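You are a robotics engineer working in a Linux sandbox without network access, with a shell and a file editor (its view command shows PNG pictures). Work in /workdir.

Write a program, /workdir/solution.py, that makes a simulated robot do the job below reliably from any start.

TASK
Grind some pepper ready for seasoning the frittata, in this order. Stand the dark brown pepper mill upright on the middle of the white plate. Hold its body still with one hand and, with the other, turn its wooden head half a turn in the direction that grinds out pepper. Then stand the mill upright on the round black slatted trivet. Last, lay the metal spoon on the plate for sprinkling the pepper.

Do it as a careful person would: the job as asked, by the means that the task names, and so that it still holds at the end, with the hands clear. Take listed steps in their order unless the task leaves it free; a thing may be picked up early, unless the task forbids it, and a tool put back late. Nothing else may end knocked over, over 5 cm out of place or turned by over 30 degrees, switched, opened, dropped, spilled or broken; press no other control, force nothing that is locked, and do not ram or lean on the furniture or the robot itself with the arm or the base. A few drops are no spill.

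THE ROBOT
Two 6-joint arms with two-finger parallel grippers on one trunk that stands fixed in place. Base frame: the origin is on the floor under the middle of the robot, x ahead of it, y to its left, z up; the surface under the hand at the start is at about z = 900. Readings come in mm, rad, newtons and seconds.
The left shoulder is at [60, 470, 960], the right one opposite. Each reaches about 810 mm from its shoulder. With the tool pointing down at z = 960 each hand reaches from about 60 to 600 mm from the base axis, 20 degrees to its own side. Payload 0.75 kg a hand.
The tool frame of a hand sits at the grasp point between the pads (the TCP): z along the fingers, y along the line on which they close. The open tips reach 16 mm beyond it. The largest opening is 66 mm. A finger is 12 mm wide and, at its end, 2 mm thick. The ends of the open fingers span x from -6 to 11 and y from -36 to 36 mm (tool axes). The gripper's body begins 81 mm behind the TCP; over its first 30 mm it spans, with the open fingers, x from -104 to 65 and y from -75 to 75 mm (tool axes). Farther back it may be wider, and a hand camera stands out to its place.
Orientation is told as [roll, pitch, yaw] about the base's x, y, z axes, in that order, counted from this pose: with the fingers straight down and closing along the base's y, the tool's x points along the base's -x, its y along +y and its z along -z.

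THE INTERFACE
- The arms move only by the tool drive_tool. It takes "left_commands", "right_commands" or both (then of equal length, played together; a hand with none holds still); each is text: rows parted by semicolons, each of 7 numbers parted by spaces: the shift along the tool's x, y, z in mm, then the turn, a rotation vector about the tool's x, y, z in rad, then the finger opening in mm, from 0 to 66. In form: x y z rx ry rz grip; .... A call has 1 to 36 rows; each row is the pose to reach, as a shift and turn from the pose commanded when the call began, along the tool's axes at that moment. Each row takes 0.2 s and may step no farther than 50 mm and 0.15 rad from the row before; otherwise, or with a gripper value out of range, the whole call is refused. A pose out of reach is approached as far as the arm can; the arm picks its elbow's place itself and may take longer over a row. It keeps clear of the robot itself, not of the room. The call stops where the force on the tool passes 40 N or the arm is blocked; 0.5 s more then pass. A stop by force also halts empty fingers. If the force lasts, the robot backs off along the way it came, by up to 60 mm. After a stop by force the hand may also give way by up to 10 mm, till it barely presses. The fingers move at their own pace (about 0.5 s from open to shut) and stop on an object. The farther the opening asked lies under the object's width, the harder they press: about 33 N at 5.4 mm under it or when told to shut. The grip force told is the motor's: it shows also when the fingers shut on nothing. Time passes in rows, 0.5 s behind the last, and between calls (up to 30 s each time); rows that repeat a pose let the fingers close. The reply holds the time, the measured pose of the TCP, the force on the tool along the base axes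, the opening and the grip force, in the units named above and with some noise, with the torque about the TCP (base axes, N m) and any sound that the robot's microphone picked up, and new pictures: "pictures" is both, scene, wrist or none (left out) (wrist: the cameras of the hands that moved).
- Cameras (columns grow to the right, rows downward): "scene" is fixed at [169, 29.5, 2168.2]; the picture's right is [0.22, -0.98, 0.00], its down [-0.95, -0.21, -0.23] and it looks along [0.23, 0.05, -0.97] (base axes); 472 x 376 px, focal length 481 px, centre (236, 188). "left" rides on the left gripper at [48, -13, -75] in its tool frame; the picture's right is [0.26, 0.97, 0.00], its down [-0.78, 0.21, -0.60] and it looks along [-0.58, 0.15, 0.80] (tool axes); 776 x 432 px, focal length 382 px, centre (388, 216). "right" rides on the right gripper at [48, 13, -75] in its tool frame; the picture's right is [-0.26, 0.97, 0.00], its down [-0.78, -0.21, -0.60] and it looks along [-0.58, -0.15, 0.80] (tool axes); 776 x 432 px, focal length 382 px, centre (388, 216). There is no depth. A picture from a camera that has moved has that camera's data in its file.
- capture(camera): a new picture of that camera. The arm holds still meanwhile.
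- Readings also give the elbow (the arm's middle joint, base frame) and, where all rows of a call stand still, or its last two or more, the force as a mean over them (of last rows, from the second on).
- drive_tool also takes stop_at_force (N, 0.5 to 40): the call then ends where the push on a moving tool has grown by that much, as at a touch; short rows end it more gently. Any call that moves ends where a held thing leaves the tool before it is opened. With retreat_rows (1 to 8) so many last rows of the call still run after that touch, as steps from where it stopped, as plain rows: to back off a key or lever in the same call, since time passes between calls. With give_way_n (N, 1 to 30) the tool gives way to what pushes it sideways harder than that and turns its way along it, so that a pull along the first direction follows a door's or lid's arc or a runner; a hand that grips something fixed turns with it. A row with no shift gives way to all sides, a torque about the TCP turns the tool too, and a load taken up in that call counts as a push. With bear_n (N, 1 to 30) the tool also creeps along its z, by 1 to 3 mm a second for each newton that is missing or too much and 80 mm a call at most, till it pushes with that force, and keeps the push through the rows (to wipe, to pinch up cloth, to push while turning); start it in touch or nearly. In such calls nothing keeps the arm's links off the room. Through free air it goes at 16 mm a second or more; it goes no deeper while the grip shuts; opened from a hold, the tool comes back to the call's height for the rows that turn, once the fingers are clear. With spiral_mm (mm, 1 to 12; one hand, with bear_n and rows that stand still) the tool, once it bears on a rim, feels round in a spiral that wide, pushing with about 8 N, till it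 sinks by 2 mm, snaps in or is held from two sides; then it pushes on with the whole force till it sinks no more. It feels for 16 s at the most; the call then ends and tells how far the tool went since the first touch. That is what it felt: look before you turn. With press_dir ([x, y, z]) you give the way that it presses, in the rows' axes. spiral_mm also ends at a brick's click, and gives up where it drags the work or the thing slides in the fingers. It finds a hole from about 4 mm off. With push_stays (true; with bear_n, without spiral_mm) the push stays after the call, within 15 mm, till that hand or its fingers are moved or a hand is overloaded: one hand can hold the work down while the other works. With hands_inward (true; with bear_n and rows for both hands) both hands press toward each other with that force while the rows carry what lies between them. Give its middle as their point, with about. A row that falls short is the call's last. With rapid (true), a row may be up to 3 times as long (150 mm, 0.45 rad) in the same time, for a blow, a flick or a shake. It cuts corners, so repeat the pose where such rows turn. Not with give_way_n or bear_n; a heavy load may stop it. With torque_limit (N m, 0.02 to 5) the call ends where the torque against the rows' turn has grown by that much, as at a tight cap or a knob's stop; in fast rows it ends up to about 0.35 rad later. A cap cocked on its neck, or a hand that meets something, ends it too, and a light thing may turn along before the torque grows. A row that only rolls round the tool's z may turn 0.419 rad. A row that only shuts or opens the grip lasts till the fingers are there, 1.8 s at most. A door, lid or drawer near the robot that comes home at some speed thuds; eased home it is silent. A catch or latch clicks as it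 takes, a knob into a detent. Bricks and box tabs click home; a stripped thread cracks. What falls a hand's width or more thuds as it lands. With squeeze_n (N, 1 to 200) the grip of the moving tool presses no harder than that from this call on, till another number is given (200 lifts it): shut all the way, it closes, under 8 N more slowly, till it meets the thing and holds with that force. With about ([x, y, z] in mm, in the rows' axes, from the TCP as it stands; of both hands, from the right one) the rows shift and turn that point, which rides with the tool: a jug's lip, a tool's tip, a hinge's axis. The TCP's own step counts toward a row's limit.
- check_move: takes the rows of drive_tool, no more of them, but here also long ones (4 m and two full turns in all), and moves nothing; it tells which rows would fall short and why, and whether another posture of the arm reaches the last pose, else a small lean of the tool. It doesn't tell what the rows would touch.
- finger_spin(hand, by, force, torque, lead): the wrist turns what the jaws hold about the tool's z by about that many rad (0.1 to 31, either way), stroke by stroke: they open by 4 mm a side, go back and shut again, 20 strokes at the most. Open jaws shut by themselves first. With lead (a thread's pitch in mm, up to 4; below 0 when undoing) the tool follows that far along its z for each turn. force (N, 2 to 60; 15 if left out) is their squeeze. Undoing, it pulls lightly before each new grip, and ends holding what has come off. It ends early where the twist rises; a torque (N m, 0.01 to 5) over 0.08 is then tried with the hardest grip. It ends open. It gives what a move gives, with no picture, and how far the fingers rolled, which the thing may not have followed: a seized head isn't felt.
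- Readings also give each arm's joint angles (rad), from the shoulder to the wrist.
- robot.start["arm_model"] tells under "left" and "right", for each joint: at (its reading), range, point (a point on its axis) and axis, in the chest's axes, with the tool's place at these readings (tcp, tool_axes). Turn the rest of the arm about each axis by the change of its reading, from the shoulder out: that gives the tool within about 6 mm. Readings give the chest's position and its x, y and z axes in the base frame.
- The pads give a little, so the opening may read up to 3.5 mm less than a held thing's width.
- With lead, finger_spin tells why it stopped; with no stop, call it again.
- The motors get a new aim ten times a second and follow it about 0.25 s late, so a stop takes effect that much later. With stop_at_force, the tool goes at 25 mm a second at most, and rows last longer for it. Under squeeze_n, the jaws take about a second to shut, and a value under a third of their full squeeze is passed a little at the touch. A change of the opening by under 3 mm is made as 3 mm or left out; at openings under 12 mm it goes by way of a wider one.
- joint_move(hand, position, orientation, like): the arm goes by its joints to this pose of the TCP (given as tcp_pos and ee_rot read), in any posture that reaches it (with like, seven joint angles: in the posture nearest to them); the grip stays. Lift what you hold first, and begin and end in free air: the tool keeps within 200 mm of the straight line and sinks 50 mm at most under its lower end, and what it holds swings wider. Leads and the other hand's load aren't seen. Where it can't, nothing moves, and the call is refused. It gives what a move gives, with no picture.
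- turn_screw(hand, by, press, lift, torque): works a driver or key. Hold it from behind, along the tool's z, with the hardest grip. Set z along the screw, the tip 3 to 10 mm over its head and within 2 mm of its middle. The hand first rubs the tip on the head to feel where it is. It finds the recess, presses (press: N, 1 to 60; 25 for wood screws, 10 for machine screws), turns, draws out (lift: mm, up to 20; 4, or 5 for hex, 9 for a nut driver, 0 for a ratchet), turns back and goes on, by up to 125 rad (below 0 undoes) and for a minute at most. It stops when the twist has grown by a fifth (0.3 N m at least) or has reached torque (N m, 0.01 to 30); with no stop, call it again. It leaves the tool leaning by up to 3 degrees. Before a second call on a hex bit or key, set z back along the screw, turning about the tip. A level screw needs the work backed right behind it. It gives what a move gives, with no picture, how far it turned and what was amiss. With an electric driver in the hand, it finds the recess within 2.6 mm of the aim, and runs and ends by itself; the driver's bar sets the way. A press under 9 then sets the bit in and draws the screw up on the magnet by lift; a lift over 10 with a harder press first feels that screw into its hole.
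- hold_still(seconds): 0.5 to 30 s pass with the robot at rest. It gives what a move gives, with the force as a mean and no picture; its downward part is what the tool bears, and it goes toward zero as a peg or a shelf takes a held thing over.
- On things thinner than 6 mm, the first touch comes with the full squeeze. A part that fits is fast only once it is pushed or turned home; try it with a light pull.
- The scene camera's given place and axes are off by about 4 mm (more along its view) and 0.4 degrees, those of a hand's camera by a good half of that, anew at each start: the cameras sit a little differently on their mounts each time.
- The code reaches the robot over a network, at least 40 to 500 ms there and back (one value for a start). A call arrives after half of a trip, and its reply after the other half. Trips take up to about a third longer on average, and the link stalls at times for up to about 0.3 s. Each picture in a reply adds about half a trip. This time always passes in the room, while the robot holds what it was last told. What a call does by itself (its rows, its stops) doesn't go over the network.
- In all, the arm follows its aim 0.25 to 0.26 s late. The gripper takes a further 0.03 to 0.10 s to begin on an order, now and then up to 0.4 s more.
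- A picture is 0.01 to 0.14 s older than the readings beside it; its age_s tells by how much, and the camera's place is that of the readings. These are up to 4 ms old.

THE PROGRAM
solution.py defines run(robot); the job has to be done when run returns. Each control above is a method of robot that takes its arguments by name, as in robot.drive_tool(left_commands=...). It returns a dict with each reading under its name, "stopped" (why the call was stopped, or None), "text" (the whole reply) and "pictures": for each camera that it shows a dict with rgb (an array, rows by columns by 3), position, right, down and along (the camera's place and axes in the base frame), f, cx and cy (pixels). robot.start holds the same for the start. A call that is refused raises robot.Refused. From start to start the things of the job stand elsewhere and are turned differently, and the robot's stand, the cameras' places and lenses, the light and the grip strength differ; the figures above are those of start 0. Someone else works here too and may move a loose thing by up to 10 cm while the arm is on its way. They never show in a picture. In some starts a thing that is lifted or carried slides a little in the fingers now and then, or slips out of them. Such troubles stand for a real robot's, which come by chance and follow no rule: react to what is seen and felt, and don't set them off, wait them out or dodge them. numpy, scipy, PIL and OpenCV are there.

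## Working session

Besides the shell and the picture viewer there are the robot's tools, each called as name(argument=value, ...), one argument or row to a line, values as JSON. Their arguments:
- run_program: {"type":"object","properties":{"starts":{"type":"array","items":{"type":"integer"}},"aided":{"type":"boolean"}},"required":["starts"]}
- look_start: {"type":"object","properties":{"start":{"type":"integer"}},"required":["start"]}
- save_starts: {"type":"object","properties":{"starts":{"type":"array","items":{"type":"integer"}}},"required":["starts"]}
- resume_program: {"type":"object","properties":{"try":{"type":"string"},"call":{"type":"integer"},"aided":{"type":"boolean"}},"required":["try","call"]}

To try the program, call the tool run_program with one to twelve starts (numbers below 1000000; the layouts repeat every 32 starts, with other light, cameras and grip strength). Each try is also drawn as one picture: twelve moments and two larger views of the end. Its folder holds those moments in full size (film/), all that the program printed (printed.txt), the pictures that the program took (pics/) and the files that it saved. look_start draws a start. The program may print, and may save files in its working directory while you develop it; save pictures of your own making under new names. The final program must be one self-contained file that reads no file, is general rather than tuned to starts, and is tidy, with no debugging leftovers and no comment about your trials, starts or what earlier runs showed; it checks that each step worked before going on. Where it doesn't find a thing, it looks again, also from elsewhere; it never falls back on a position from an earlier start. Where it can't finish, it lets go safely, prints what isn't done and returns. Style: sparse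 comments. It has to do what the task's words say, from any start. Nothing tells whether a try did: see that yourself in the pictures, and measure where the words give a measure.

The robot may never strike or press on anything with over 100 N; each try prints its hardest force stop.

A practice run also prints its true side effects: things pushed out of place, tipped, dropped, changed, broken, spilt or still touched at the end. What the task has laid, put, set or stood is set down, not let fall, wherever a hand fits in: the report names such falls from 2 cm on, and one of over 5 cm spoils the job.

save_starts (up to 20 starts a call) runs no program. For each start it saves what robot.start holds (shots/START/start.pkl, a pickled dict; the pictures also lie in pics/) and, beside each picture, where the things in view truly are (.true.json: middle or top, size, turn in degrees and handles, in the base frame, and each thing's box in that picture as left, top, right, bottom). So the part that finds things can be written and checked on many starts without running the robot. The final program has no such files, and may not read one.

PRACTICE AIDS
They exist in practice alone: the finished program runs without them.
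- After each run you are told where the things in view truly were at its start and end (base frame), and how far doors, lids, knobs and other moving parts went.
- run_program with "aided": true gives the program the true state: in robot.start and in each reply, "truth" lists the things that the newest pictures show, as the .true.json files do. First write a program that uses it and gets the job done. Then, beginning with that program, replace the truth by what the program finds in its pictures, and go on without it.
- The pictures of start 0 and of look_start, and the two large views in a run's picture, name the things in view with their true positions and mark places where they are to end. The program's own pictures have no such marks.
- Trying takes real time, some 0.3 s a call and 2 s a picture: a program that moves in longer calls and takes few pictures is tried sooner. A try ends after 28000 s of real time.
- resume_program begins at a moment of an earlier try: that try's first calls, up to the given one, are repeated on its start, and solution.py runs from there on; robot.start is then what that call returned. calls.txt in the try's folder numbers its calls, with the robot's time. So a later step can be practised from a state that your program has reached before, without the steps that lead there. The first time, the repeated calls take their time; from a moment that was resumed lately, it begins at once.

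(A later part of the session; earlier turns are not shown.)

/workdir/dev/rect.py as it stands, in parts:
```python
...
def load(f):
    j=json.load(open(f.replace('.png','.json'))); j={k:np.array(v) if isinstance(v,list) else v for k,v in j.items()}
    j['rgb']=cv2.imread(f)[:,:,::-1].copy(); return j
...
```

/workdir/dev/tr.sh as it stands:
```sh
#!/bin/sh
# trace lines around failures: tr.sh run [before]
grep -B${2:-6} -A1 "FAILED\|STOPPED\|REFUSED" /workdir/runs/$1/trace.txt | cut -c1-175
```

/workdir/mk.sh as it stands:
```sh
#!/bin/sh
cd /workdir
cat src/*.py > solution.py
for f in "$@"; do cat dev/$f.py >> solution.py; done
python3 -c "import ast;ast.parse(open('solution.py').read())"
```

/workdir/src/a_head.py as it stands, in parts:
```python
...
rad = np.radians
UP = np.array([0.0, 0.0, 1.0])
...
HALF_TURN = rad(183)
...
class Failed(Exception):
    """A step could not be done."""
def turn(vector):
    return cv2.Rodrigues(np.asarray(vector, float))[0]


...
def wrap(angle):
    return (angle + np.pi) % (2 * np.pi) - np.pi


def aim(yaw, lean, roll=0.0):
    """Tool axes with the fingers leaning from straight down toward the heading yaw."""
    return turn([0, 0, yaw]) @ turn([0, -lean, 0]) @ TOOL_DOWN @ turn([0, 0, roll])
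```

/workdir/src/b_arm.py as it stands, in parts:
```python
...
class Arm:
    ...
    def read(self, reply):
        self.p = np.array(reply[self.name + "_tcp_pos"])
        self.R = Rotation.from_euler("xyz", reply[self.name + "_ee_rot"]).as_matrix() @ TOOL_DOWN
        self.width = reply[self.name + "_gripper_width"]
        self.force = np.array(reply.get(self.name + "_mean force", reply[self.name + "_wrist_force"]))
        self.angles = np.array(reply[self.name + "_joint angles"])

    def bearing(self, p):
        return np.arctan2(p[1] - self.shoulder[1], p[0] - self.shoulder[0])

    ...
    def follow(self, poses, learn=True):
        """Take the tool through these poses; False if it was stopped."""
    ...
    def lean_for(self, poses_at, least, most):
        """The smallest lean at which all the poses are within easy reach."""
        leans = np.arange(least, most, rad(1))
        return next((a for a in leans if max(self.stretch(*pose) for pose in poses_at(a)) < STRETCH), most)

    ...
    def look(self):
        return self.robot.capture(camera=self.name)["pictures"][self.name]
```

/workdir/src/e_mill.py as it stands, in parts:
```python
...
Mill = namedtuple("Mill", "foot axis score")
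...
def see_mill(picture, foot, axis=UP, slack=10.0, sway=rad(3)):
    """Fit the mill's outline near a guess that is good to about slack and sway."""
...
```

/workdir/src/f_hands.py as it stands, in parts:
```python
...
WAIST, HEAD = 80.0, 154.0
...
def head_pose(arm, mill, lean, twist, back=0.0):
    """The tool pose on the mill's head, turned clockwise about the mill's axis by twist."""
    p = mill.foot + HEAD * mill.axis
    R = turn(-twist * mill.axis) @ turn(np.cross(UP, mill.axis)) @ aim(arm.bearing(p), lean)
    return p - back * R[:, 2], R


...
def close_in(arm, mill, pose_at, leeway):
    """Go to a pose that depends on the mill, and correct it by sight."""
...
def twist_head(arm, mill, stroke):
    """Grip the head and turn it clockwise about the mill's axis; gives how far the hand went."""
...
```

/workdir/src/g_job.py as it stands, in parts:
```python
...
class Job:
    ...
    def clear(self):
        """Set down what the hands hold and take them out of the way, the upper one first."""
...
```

```bash
cd /workdir && sed -n '/^\[4[4-9]\]/,/^\[57\]/p' runs/014_start5/trace.txt | grep -v "head \[\|nut \[" | cut -c1-170; echo ...; sed -n '/^\[14[4-9]\]/,/^\[163\]/p' runs/014_start5/trace.txt | grep -v "head \[\|nut \[" | cut -c1-170; python3 - <<'EOF'
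import pickle,numpy as np
np.set_printoptions(precision=1,suppress=True,linewidth=200)
d=pickle.load(open(f'/workdir/runs/014_start5/log.pkl','rb'))['log']
for i in list(range(49,56))+list(range(80,87))+list(range(148,161)):
    l=d[i]; s=l['state']
    if l['call']!='capture': print(i+1,l['call'],s['left_tcp_pos'],np.degrees(s['left_joint angles'])[[0,1,3,4,5,6]],s['left_wrist_force'],'R',s['right_tcp_pos'],s['right_wrist_force'])
EOF
ls runs/014_start5/ runs/014_start5/film
```

```text
[44] move right [370.   40.6 981.1] err [-1.9  1.6  0.3] [ 0.3 -0.2  0.2] lean 78 st 0.67 w 66.0 F [-0. -1. -8.]
[45] see_mill wrist 0.80 foot [376.2  36.8 901. ] d [ 0.5 -0.4 -0.3] axis [-4.1  2.4]
[46] grip right () w 36.8 [366.4  43.8 983.4]
[48]    TRUE pepper mill [368.0, 35.0, 970.0] tilt 0 yaw -107.0
[48] see_mill wrist 0.61 foot [364.9  20.8 916.5] d [-4.7  2.4  0.3] axis [-3.3  1.9]
[49] move left [ 336.5   30.6 1110.4] err [-0.6 -0.7 -0.4] [-0.1  0.3 -0.2] lean 27 st 0.93 w 66.0 F [ -7.  18. -11.]
[50]    TRUE pepper mill [368.0, 35.0, 969.0] tilt 0 yaw -107.0
[50] see_mill wrist 0.63 foot [368.   23.8 914.3] d [ 3.1  3.  -2.2] axis [-2.3  0.6]
[51] move left [ 342.9   28.9 1108.8] err [-0.3  0.7 -0.7] [-0.3  0.  -0. ] lean 25 st 0.95 w 66.0 F [ -9.  20. -12.]
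[52] see_mill wrist 0.61 foot [366.9  24.5 913.7] d [-1.1  0.6 -0.5] axis [-1.8  0.6]
[53] move left [ 362.    26.  1067.6] err [-1.2 -0.4 12.7] [-1.7 -0.6 -0.1] lean 25 st 0.93 w 65.6 F [  4. -10.  22.]
[54] see_mill wrist 0.55 foot [367.8  26.  913. ] d [ 0.9  1.5 -0.8] axis [-2.   0.1]
[55] move left [ 362.5   26.3 1066.9] err [ 3.   2.  -5.6] [0.7 0.3 0.5] lean 25 st 0.93 w 65.6 F [1. 2. 6.]
[56] see_mill wrist 0.45 foot [368.6  26.7 912.2] d [ 0.8  0.7 -0.7] axis [-2.9  0.1]
[56] see_mill wrist 0.45 foot [368.1  26.9 912.3] d [ 0.2  0.9 -0.7] axis [-2.6 -0. ]
[56] see_mill wrist 0.43 foot [368.   26.7 912.3] d [ 0.2  0.7 -0.7] axis [-2.6  0.1]
[56] FAILED the mill is not where it was
[57] move left [ 337.8   37.2 1122.2] err [-0.8  0.4  1.6] [-0.2  0.3  0.2] lean 25 st 0.95 w 66.0 F [ 2. -2. -7.]
...
[144] move left [ 362.5   25.9 1067.3] err [4.1 3.5 4.4] [-0.6 -0.3  0.8] lean 26 st 0.93 w 65.6 F [ 2. -4. 12.]
[145]    TRUE pepper mill [368.0, 35.0, 969.0] tilt 0 yaw -107.0
[145] see_mill wrist 0.51 foot [367.2  27.8 912.7] d [ 0.6  2.2 -0.7] axis [-1.9 -0.3]
[146] move left [ 362.2   27.  1066.6] err [ 4.3  3.6 -0.1] [-0.1  0.   0.7] lean 26 st 0.92 w 65.6 F [4. 0. 9.]
[147] see_mill wrist 0.49 foot [367.6  27.3 912.3] d [ 0.4 -0.5 -0.4] axis [-2.3 -0. ]
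[148] move left [ 361.5   27.2 1066.2] err [4.7 3.8 0.1] [ 0.3 -0.2  0.7] lean 26 st 0.92 w 65.6 F [ 15. -17.   7.]
[149]    TRUE pepper mill [368.0, 36.0, 969.0] tilt 0 yaw -107.0
[149] see_mill wrist 0.46 foot [367.1  27.9 912.4] d [-0.6  0.6  0.1] axis [-2.5 -0.1]
[149] see_mill wrist 0.49 foot [367.5  27.8 912.4] d [-0.1  0.5  0.1] axis [-2.7 -0. ]
[150] grip left () w 52.0 [ 363.6   29.4 1066.4]
[154] twist_head 90.9 F [-8. 11. -8.]
[156] move left [ 360.2   27.7 1066.3] err [-3.7 -2.3 -2.1] [ 0.8  0.5 -1.6] lean 27 st 0.92 w 65.2 F [-13.  23.  -8.]
[157]    TRUE pepper mill [376.0, 31.0, 971.0] tilt 3 yaw -109.0
[157] see_mill wrist 0.28 foot [367.1  27.7 913.4] d [-0.4 -0.   1. ] axis [-2.7 -1.4]
[157] see_mill wrist 0.52 foot [375.1  24.6 914. ] d [ 7.6 -3.2  1.6] axis [-1.8 -2.7]
[158] move left [ 370.2   17.2 1067.7] err [-1.7  2.2 -0. ] [ 1.2  0.6 -1.7] lean 26 st 0.95 w 64.0 F [-17.  32.  -9.]
[159]    TRUE pepper mill [385.0, 25.0, 972.0] tilt 5 yaw -111.0
[159] see_mill wrist 0.30 foot [380.6  22.8 913.8] d [ 5.5 -1.8 -0.2] axis [-1.7 -3.9]
[159] see_mill wrist 0.51 foot [383.2  20.6 914.9] d [ 8.1 -4.   0.9] axis [-0.  -4.4]
[160] STOPPED drive_tool stopped in row 4 (left hand): the force on the tool passed its limit at 40 N (the readings are from after the stop) (hand on the other arm); the 
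[161] FAILED the left arm stopped: stopped in row 4 (left hand): the force on the tool passed its limit at 40 N (the readings are from after the stop) (hand on the other 
[162] move left [ 356.1   15.7 1133.8] err [-6.6  4.7 -8.3] [-0.7 -0.1 -0.4] lean 24 st 1.02 w 66.0 F [ 3. -5. -5.]
[163] move left [ 330.5  177.8 1159.9] err [ 0.3 -1.6 -0.9] [-0.2  0.1 -0.3] lean 24 st 0.88 w 66.0 F [  9. -14.   8.]
51 drive_tool [342.6, 29.6, 1108.1] [ 64.9  24.7  49.7 -20.2  90.   52. ] [-10.3, 19.7, -10.9] R [365.6, 43.9, 982.7] [1.8, 0.4, 0.4]
53 drive_tool [360.8, 25.6, 1080.3] [ 63.   24.9  55.  -19.4  83.   52.6] [2.5, -9.9, 22.8] R [366.2, 43.3, 982.7] [1.3, 0.3, -0.3]
55 drive_tool [365.5, 28.3, 1061.3] [ 62.6  26.7  55.4 -20.1  83.7  52.6] [0.5, 1.0, 5.4] R [365.7, 43.5, 982.7] [0.3, -1.0, 0.0]
82 drive_tool [364.1, 25.9, 1077.9] [ 62.9  25.3  54.8 -20.2  82.9  52.9] [-2.5, 4.2, 13.4] R [367.6, 43.7, 976.7] [2.6, 2.6, -3.4]
84 drive_tool [363.5, 27.6, 1076.7] [ 62.9  25.4  54.8 -20.2  83.5  53.2] [-1.9, 6.3, 14.5] R [367.4, 43.7, 976.4] [2.0, 2.2, -3.1]
86 drive_tool [364.5, 27.0, 1076.7] [ 62.9  25.3  55.1 -20.4  83.   53.3] [6.3, -8.6, 27.4] R [367.5, 43.6, 976.4] [-0.1, -2.6, -4.1]
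150 drive_tool [363.6, 29.4, 1066.4] [ 63.3  25.1  57.5 -21.6  81.9  53.2] [11.1, -13.4, 3.0] R [364.8, 45.0, 978.0] [-1.6, -1.8, -2.0]
151 drive_tool [364.0, 29.1, 1066.2] [ 63.4  25.   57.8 -22.   81.6  53.2] [8.2, -13.4, 8.9] R [365.1, 44.8, 977.9] [-1.6, -0.9, -2.7]
152 drive_tool [365.2, 28.2, 1065.8] [ 49.5  24.3  58.   16.2  80.2 -52.8] [-8.9, 12.8, 0.3] R [365.7, 44.4, 978.3] [-1.3, -2.6, -1.5]
153 drive_tool [364.8, 28.3, 1065.9] [ 49.6  24.4  57.9  16.   80.4 -52.7] [-8.7, 12.2, -3.2] R [365.4, 44.6, 978.4] [-1.4, -2.3, -0.8]
154 drive_tool [362.8, 27.2, 1066.5] [ 49.8  24.4  57.8  16.1  80.5 -52.7] [-7.6, 10.6, -7.8] R [365.5, 44.6, 978.4] [-1.6, -1.5, -1.3]
155 drive_tool [355.3, 25.8, 1064.3] [ 64.2  24.8  58.4 -21.6  81.7  52.5] [-7.4, 20.1, -4.9] R [373.4, 40.2, 979.0] [2.1, -4.1, -1.3]
156 drive_tool [356.5, 25.4, 1064.2] [ 64.   25.2  57.7 -21.3  82.1  52.5] [-13.0, 20.5, -8.5] R [374.3, 39.6, 979.3] [4.0, -3.0, -1.5]
158 drive_tool [368.5, 19.4, 1067.7] [ 63.4  31.5  46.2 -21.6  89.7  48.9] [-17.3, 32.9, -9.8] R [384.6, 33.2, 980.3] [7.2, -8.5, -1.5]
160 drive_tool [382.6, 11.3, 1069.9] [ 62.2  40.3  29.6 -21.2  98.7  43.7] [12.6, -22.7, 15.8] R [396.1, 26.0, 981.3] [0.4, -0.6, 0.2]
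161 joint_move [382.6, 11.6, 1074.0] [ 62.2  40.2  29.1 -21.2  98.9  43.5] [-10.2, 22.4, -12.1] R [396.3, 25.9, 981.4] [-0.4, -0.2, 0.7]
runs/014_start5/:
calls.txt
film
film.png
log.pkl
pics
printed.txt
solution.py
trace.txt

runs/014_start5/film:
00_0s.png
01_28s.png
02_61s.png
03_96s.png
04_137s.png
05_196s.png
06_235s.png
07_319s.png
08_411s.png
09_458s.png
10_505s.png
11_532s.png
```

View /workdir/runs/014_start5/film.png

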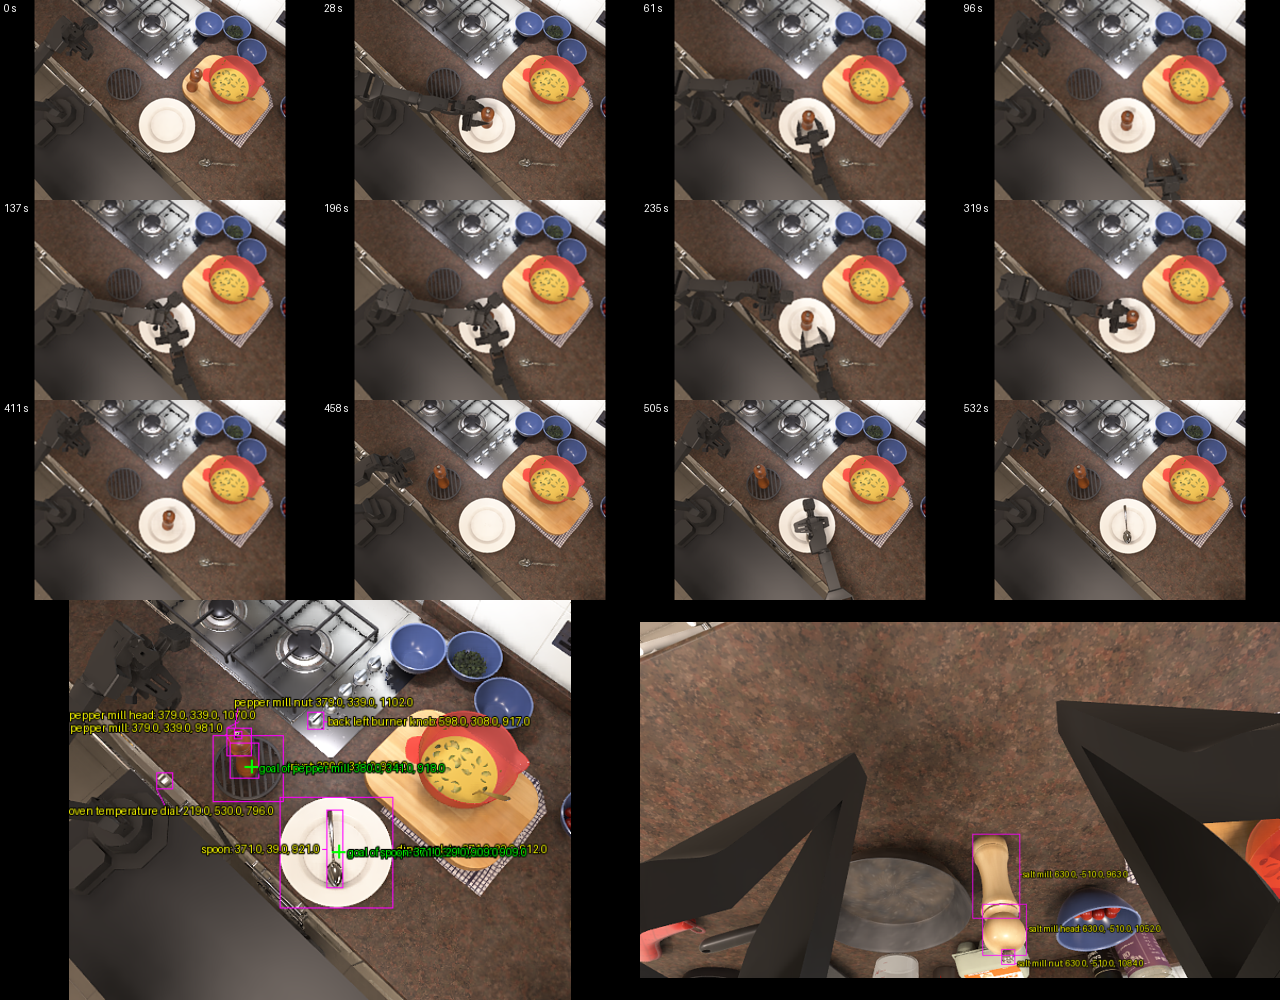

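```bash
cd /workdir && cat > dev/ed.py <<'EOF'
def sub(f,a,b):
    f='/workdir/'+f; s=open(f).read(); assert s.count(a)==1,(f,a,s.count(a)); open(f,'w').write(s.replace(a,b))
def between(f,a,b,new):
    f='/workdir/'+f; s=open(f).read(); i=s.index(a); j=s.index(b,i) if b else len(s); open(f,'w').write(s[:i]+new+s[j:])
EOF
python3 - <<'EOF'
import sys; sys.path.insert(0,'/workdir/dev')
from ed import *
between('src/f_hands.py','def head_pose','def survey_mill','''def head_pose(arm, holder, mill, lean, twist, back=0.0):
    """The tool pose on the mill's head, turned clockwise about the mill's axis by twist.

    The fingers stand beside the holding hand rather than over it, as far as the lean allows.
    """
    p = mill.foot + HEAD * mill.axis
    most = np.arcsin(rad(12) / max(lean, rad(12)))
    roll = np.clip(wrap(arm.bearing(p) - holder.bearing(p) - np.pi), -most, most)
    R = turn(-twist * mill.axis) @ turn(np.cross(UP, mill.axis)) @ aim(arm.bearing(p), lean, roll)
    return p - back * R[:, 2], R


def sight_mill(arm, guess, slack, sway):
    """The mill as the hand's camera places it, which is what the fingers have to go by."""
    picture, best = arm.look(), Mill(None, UP, 0.0)
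    for factor in (1, 2, 0.5):
        mill = see_mill(picture, guess.foot, guess.axis, slack * factor, sway * np.sqrt(factor))
        best = max(best, mill, key=lambda fit: fit.score)
        if best.score > 0.55:
            break
    if best.score < (0.45 if slack > 8 else 0.34):
        raise Failed("the mill is not where it was")
    return best


''')
between('src/g_job.py','        swing = HALF_TURN / 4','    def lay_spoon','''        swing = HALF_TURN / 6
        lean = turner.lean_for(lambda a: [head_pose(turner, holder, mill, a, twist, 35) for twist in (-swing, swing)],
                               0, rad(35))

        def pose(mill, twist, back=0.0):
            return head_pose(turner, holder, mill, lean, twist, back)

        mill = close_in(turner, mill, lambda mill: pose(mill, -swing, 45), [4, 3, 10])
        for _ in range(6):
            left = HALF_TURN - self.turned
            stroke = left / np.ceil(left / (2.2 * swing))
            mill = close_in(turner, mill, lambda mill: pose(mill, -stroke / 2), [2.5, 2, 3])
            self.turned += twist_head(turner, mill, stroke)
            if HALF_TURN - self.turned < rad(5):
                return self.clear()
            turner.follow([pose(mill, twist) for twist in np.linspace(stroke, 0, 10) - stroke / 2])
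        raise Failed("the head did not go round")

''')
EOF
./mk.sh hook
```

```text
(no output)
```

run_program(
  starts=[5,14,0,2],
  aided=true,
)

```text
start 5: the program ran to its end; ended at 263 s after 153 calls; force stops 0; side effects: none; picture: runs/015_start5/film.png
truly, at the start (base frame, mm): pepper mill middle [592.0, 68.0, 1001.0], turned -90.0 degrees; dinner plate middle [371.0, 34.0, 912.0], turned -8.0 degrees; pepper mill head middle [592.0, 68.0, 1090.0], turned to 0.0 degrees (shut 0.0, open 360.0); trivet top [380.0, 341.0, 918.0], turned -129.0 degrees; spoon middle [399.0, -264.0, 909.0], turned 130.0 degrees; trivet middle [380.0, 341.0, 909.0], turned -129.0 degrees; salt mill head middle [630.0, -510.0, 1052.0], turned to 0.0 degrees (shut 0.0, open 360.0); oven temperature dial middle [219.0, 530.0, 796.0], turned to 0.0 degrees (shut 0.0, open 260.0); salt mill middle [630.0, -510.0, 963.0], turned -90.0 degrees; back left burner knob middle [598.0, 308.0, 917.0], turned to 0.0 degrees (shut 0.0, open 180.0)
truly, at the end (base frame, mm): pepper mill middle [380.0, 343.0, 981.0], turned -75.0 degrees; dinner plate middle [371.0, 32.0, 912.0], turned -7.0 degrees; pepper mill head middle [380.0, 343.0, 1070.0], turned to 185.5 degrees (shut 0.0, open 360.0); trivet top [380.0, 341.0, 918.0], turned -129.0 degrees; spoon middle [376.0, 36.0, 920.0], turned -128.0 degrees; pepper mill nut middle [380.0, 343.0, 1102.0], turned to 0.0 degrees (shut 0.0, open 180.0); trivet middle [380.0, 341.0, 909.0], turned -129.0 degrees; salt mill nut middle [630.0, -510.0, 1084.0], turned to 0.0 degrees (shut 0.0, open 180.0); salt mill head middle [630.0, -510.0, 1052.0], turned to 0.0 degrees (shut 0.0, open 360.0); oven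 temperature dial middle [219.0, 530.0, 796.0], turned to 0.0 degrees (shut 0.0, open 260.0); salt mill middle [630.0, -510.0, 963.0], turned -90.0 degrees; back left burner knob middle [598.0, 308.0, 917.0], turned to 0.0 degrees (shut 0.0, open 180.0)
truly, parts that move: pepper mill head turns from 0 (shut) to 360 (open) degrees: 0 at the start, -0.1 to 185.5 on the way, 185.5 at the end; salt mill head turns from 0 (shut) to 360 (open) degrees: 0 at the start, 0 to 0 on the way, 0 at the end; oven temperature dial turns from 0 (shut) to 260 (open) degrees: 0 at the start, 0 to 0 on the way, 0 at the end; back left burner knob turns from 0 (shut) to 180 (open) degrees: 0 at the start, 0 to 0 on the way, 0 at the end; pepper mill nut turns from 0 (shut) to 180 (open) degrees: 0 at the start, 0 to 0 on the way, 0 at the end; front left burner knob turns from 0 (shut) to 180 (open) degrees: 0 at the start, 0 to 0 on the way, 0 at the end; top drawer unit drawer slides from 0 (shut) to 475 (open) mm: 0 at the start, 0 to 0 on the way, 0 at the end; back middle burner knob turns from 0 (shut) to 180 (open) degrees: 0 at the start, 0 to 0 on the way, 0 at the end
Done.

start 14: the program ran to its end; ended at 244 s after 156 calls; force stops 0; side effects: none; picture: runs/015_start14/film.png
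truly, at the start (base frame, mm): pepper mill middle [592.0, -132.0, 1001.0], turned -90.0 degrees; dinner plate middle [385.0, -150.0, 912.0], turned -90.0 degrees; pepper mill head middle [592.0, -132.0, 1090.0], turned to 0.0 degrees (shut 0.0, open 360.0); trivet top [438.0, 176.0, 918.0], turned 103.0 degrees; spoon middle [309.0, -380.0, 909.0], turned 47.0 degrees; oven temperature dial middle [219.0, 330.0, 796.0], turned to 0.0 degrees (shut 0.0, open 260.0); trivet middle [438.0, 176.0, 909.0], turned 103.0 degrees; salt mill head middle [630.0, -710.0, 1052.0], turned to 0.0 degrees (shut 0.0, open 360.0); table fork middle [679.0, -348.0, 1028.0], turned 63.0 degrees; courgette slice middle [638.0, -253.0, 984.0], turned -23.0 degrees; courgette slice middle [664.0, -283.0, 984.0], turned 156.0 degrees; pepper mill nut middle [592.0, -132.0, 1122.0], turned to 0.0 degrees (shut 0.0, open 180.0); front middle burner cap middle [675.0, 550.0, 924.0], turned -90.0 degrees
truly, at the end (base frame, mm): pepper mill middle [440.0, 176.0, 981.0], turned -53.0 degrees; dinner plate middle [383.0, -149.0, 912.0], turned -90.0 degrees; pepper mill head middle [440.0, 176.0, 1070.0], turned to 181.7 degrees (shut 0.0, open 360.0); trivet top [438.0, 176.0, 918.0], turned 103.0 degrees; spoon middle [382.0, -161.0, 921.0], turned 35.0 degrees; pepper mill nut middle [440.0, 176.0, 1102.0], turned to 0.0 degrees (shut 0.0, open 180.0); oven temperature dial middle [219.0, 330.0, 796.0], turned to 0.0 degrees (shut 0.0, open 260.0); trivet middle [438.0, 176.0, 909.0], turned 103.0 degrees; salt mill head middle [630.0, -710.0, 1052.0], turned to 0.0 degrees (shut 0.0, open 360.0); table fork middle [679.0, -348.0, 1028.0], turned 63.0 degrees
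truly, parts that move: pepper mill head turns from 0 (shut) to 360 (open) degrees: 0 at the start, 0 to 181.7 on the way, 181.7 at the end; oven temperature dial turns from 0 (shut) to 260 (open) degrees: 0 at the start, 0 to 0 on the way, 0 at the end; salt mill head turns from 0 (shut) to 360 (open) degrees: 0 at the start, 0 to 0 on the way, 0 at the end; pepper mill nut turns from 0 (shut) to 180 (open) degrees: 0 at the start, 0 to 0 on the way, 0 at the end; top drawer unit drawer slides from 0 (shut) to 475 (open) mm: 0 at the start, 0 to 0 on the way, 0 at the end; back left burner knob turns from 0 (shut) to 180 (open) degrees: 0 at the start, 0 to 0 on the way, 0 at the end; front left burner knob turns from 0 (shut) to 180 (open) degrees: 0 at the start, 0 to 0 on the way, 0 at the end; second drawer unit drawer slides from 0 (shut) to 475 (open) mm: 0 at the start, 0 to 0 on the way, 0 at the end
Done.

start 0: the program ran to its end; ended at 266 s after 153 calls; force stops 0; side effects: none; picture: runs/015_start0/film.png
truly, at the start (base frame, mm): pepper mill middle [592.0, 68.0, 1001.0], turned -90.0 degrees; dinner plate middle [356.0, 43.0, 912.0], turned 77.0 degrees; pepper mill head middle [592.0, 68.0, 1090.0], turned to 0.0 degrees (shut 0.0, open 360.0); trivet top [425.0, 410.0, 918.0], turned 134.0 degrees; spoon middle [346.0, -273.0, 909.0], turned 67.0 degrees; trivet middle [425.0, 410.0, 909.0], turned 134.0 degrees; salt mill head middle [630.0, -510.0, 1052.0], turned to 0.0 degrees (shut 0.0, open 360.0); oven temperature dial middle [219.0, 530.0, 796.0], turned to 0.0 degrees (shut 0.0, open 260.0); salt mill middle [630.0, -510.0, 963.0], turned -90.0 degrees; back left burner knob middle [598.0, 308.0, 917.0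], turned to 0.0 degrees (shut 0.0, open 180.0)
truly, at the end (base frame, mm): pepper mill middle [425.0, 407.0, 981.0], turned -66.0 degrees; dinner plate middle [357.0, 43.0, 912.0], turned 77.0 degrees; pepper mill head middle [425.0, 407.0, 1070.0], turned to 182.8 degrees (shut 0.0, open 360.0); trivet top [425.0, 410.0, 918.0], turned 134.0 degrees; spoon middle [347.0, 35.0, 921.0], turned 61.0 degrees; pepper mill nut middle [425.0, 407.0, 1102.0], turned to 0.0 degrees (shut 0.0, open 180.0); trivet middle [425.0, 410.0, 909.0], turned 134.0 degrees; salt mill nut middle [630.0, -510.0, 1084.0], turned to 0.0 degrees (shut 0.0, open 180.0); salt mill head middle [630.0, -510.0, 1052.0], turned to 0.0 degrees (shut 0.0, open 360.0); oven temperature dial middle [219.0, 530.0, 796.0], turned to 0.0 degrees (shut 0.0, open 260.0); salt mill middle [630.0, -510.0, 963.0], turned -90.0 degrees; back left burner knob middle [598.0, 308.0, 917.0], turned to 0.0 degrees (shut 0.0, open 180.0)
truly, parts that move: pepper mill head turns from 0 (shut) to 360 (open) degrees: 0 at the start, 0 to 182.8 on the way, 182.8 at the end; salt mill head turns from 0 (shut) to 360 (open) degrees: 0 at the start, 0 to 0 on the way, 0 at the end; oven temperature dial turns from 0 (shut) to 260 (open) degrees: 0 at the start, 0 to 0 on the way, 0 at the end; back left burner knob turns from 0 (shut) to 180 (open) degrees: 0 at the start, 0 to 0 on the way, 0 at the end; pepper mill nut turns from 0 (shut) to 180 (open) degrees: 0 at the start, 0 to 0 on the way, 0 at the end; front left burner knob turns from 0 (shut) to 180 (open) degrees: 0 at the start, 0 to 0 on the way, 0 at the end; top drawer unit drawer slides from 0 (shut) to 475 (open) mm: 0 at the start, 0 to 0 on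 the way, 0 at the end; salt mill nut turns from 0 (shut) to 180 (open) degrees: 0 at the start, 0 to 0 on the way, 0 at the end
Done.

start 2: the program ran to its end; ended at 212 s after 141 calls; force stops 0; side effects: none; picture: runs/015_start2/film.png
truly, at the start (base frame, mm): pepper mill middle [592.0, 118.0, 1001.0], turned -90.0 degrees; dinner plate middle [340.0, 167.0, 912.0], turned 86.0 degrees; pepper mill head middle [592.0, 118.0, 1090.0], turned to 0.0 degrees (shut 0.0, open 360.0); trivet top [422.0, 450.0, 918.0], turned -87.0 degrees; spoon middle [305.0, -208.0, 909.0], turned -126.0 degrees; trivet middle [422.0, 450.0, 909.0], turned -87.0 degrees; salt mill head middle [630.0, -460.0, 1052.0], turned to 0.0 degrees (shut 0.0, open 360.0); salt mill middle [630.0, -460.0, 963.0], turned -90.0 degrees; oven temperature dial middle [219.0, 580.0, 796.0], turned to 0.0 degrees (shut 0.0, open 260.0); back left burner knob middle [598.0, 358.0, 917.0], turned to 0.0 degrees (shut 0.0, open 180.0); front left burner knob middle [658.0, 358.0, 917.0], turned to 0.0 degrees (shut 0.0, open 180.0)
truly, at the end (base frame, mm): pepper mill middle [419.0, 450.0, 981.0], turned -58.0 degrees; dinner plate middle [340.0, 167.0, 912.0], turned 86.0 degrees; pepper mill head middle [419.0, 450.0, 1070.0], turned to 182.8 degrees (shut 0.0, open 360.0); trivet top [422.0, 450.0, 918.0], turned -87.0 degrees; spoon middle [347.0, 154.0, 922.0], turned -108.0 degrees; pepper mill nut middle [419.0, 450.0, 1102.0], turned to 0.0 degrees (shut 0.0, open 180.0); trivet middle [422.0, 450.0, 909.0], turned -87.0 degrees; salt mill nut middle [630.0, -460.0, 1084.0], turned to 0.0 degrees (shut 0.0, open 180.0); salt mill head middle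 [630.0, -460.0, 1052.0], turned to 0.0 degrees (shut 0.0, open 360.0); salt mill middle [630.0, -460.0, 963.0], turned -90.0 degrees; oven temperature dial middle [219.0, 580.0, 796.0], turned to 0.0 degrees (shut 0.0, open 260.0); back left burner knob middle [598.0, 358.0, 917.0], turned to 0.0 degrees (shut 0.0, open 180.0)
truly, parts that move: pepper mill head turns from 0 (shut) to 360 (open) degrees: 0 at the start, 0 to 182.8 on the way, 182.8 at the end; salt mill head turns from 0 (shut) to 360 (open) degrees: 0 at the start, 0 to 0 on the way, 0 at the end; oven temperature dial turns from 0 (shut) to 260 (open) degrees: 0 at the start, 0 to 0 on the way, 0 at the end; back left burner knob turns from 0 (shut) to 180 (open) degrees: 0 at the start, 0 to 0 on the way, 0 at the end; front left burner knob turns from 0 (shut) to 180 (open) degrees: 0 at the start, 0 to 0 on the way, 0 at the end; pepper mill nut turns from 0 (shut) to 180 (open) degrees: 0 at the start, 0 to 0 on the way, 0 at the end; top drawer unit drawer slides from 0 (shut) to 475 (open) mm: 0 at the start, 0 to 0 on the way, 0 at the end; back middle burner knob turns from 0 (shut) to 180 (open) degrees: 0 at the start, 0 to 0 on the way, 0 at the end
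Done.
```

```bash
cd /workdir && cat > dev/summ.py <<'EOF'
import sys,glob,pickle,re,numpy as np
for d in sorted(glob.glob(f'/workdir/runs/{sys.argv[1]}_*'),key=lambda s:int(s.split('start')[1])):
    L=pickle.load(open(d+'/log.pkl','rb'))['log']; T=open(d+'/trace.txt').read()
    tw=[(int(a),float(b)) for a,b in re.findall(r'\[(\d+)\] twist_head (\S+)',T)]
    tr=lambda n:[(i,t) for i,l in enumerate(L) for t in l['truth'] if t['name']==n and 'centre' in t]
    M=tr('pepper mill'); P=tr('dinner plate'); o=d.split('start')[1].rjust(4)
    if M and tw:
        G=[t for i,t in M if tw[0][0]-9<i<tw[-1][0]+12] or [M[-1][1]]
        pl=[t for i,t in P if i<tw[0][0]][-1]['centre']
        o+=' off %2.0f..%2.0f'%tuple(f(np.hypot(*np.subtract(t['centre'],pl)[:2]) for t in G) for f in(min,max))+' yaw %2.0f'%np.ptp([t['yaw'] for t in G])+' tilt %d/%d'%(max(t.get('tilt',0) for t in G),max(t.get('tilt',0) for i,t in M))
    F=[(np.linalg.norm(l['state'][a+'_wrist_force']),i) for i,l in enumerate(L) for a in('left','right')]
    o+=' F %2.0f@%d'%max(F)+' tw '+'/'.join('%.0f'%b for a,b in tw)
    sc={}
    for i,s in re.findall(r'\[(\d+)\] see_mill wrist (\S+)',T): sc[i]=max(sc.get(i,0),float(s))
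    o+=' mill %.2f'%min(sc.values(),default=0)+' spoon %.2f'%min(map(float,re.findall(r'fit_spoon (\S+)',T)),default=0)
    E=[(np.linalg.norm(np.array(e.split(),float)),i) for i,e in re.findall(r'\[(\d+)\] move \w+ \[[^\]]*\] err \[([^\]]*)\]',T)]
    o+=' err %.0f@%s'%max(E)+' w '+'/'.join(re.findall(r'grip \w+ \(1\d,\) w (\S+)',T))+' stilt %s'%max([t.get('tilt',0) for i,t in tr('spoon')],default='-')+' notes %d'%T.count('NOTE')
    print(o,'|',' ; '.join(f'{i}:{s[:38]}' for i,s in re.findall(r'\[(\d+)\] FAILED (.*)',T)))
EOF
python3 dev/summ.py 015; grep -h NOTE runs/015*/trace.txt | cut -c1-220
```

```text
   0 off  5.. 6 yaw  0 tilt 1/4 F 31@133 tw 60/61/61 mill 0.44 spoon 0.66 err 9@95 w 4.5 stilt 9 notes 4 | 
   2 off  1.. 4 yaw  0 tilt 1/2 F 31@129 tw 60/60/61 mill 0.51 spoon 0.77 err 10@13 w 6.7 stilt 21 notes 1 | 
   5 off  2.. 3 yaw  0 tilt 1/1 F 29@134 tw 60/60/62 mill 0.49 spoon 0.74 err 10@91 w 4.8 stilt 15 notes 0 | 
  14 off  5.. 6 yaw  1 tilt 0/1 F 37@135 tw 60/61/61 mill 0.49 spoon 0.73 err 11@100 w 4.7 stilt 19 notes 0 | 
[76] NOTE right hand out of reach, approached as far as the arm can row 7 (row 7: the arm can't take that pose from this posture; short by 5.0 mm and 0.0 rad)
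[78] NOTE right hand out of reach, approached as far as the arm can row 1 (row 1: the arm can't take that pose from this posture; short by 8.0 mm and 0.017 rad)
[80] NOTE right hand out of reach, approached as far as the arm can row 1 (row 1: the arm can't take that pose from this posture; short by 7.0 mm and 0.017 rad)
[82] NOTE right hand out of reach, approached as far as the arm can row 1 (row 1: the arm can't take that pose from this posture; short by 7.0 mm and 0.017 rad)
[28] NOTE left hand out of reach, approached as far as the arm can row 6 (row 6: the arm can't take that pose from this posture; short by 7.0 mm and 0.0 rad)
```

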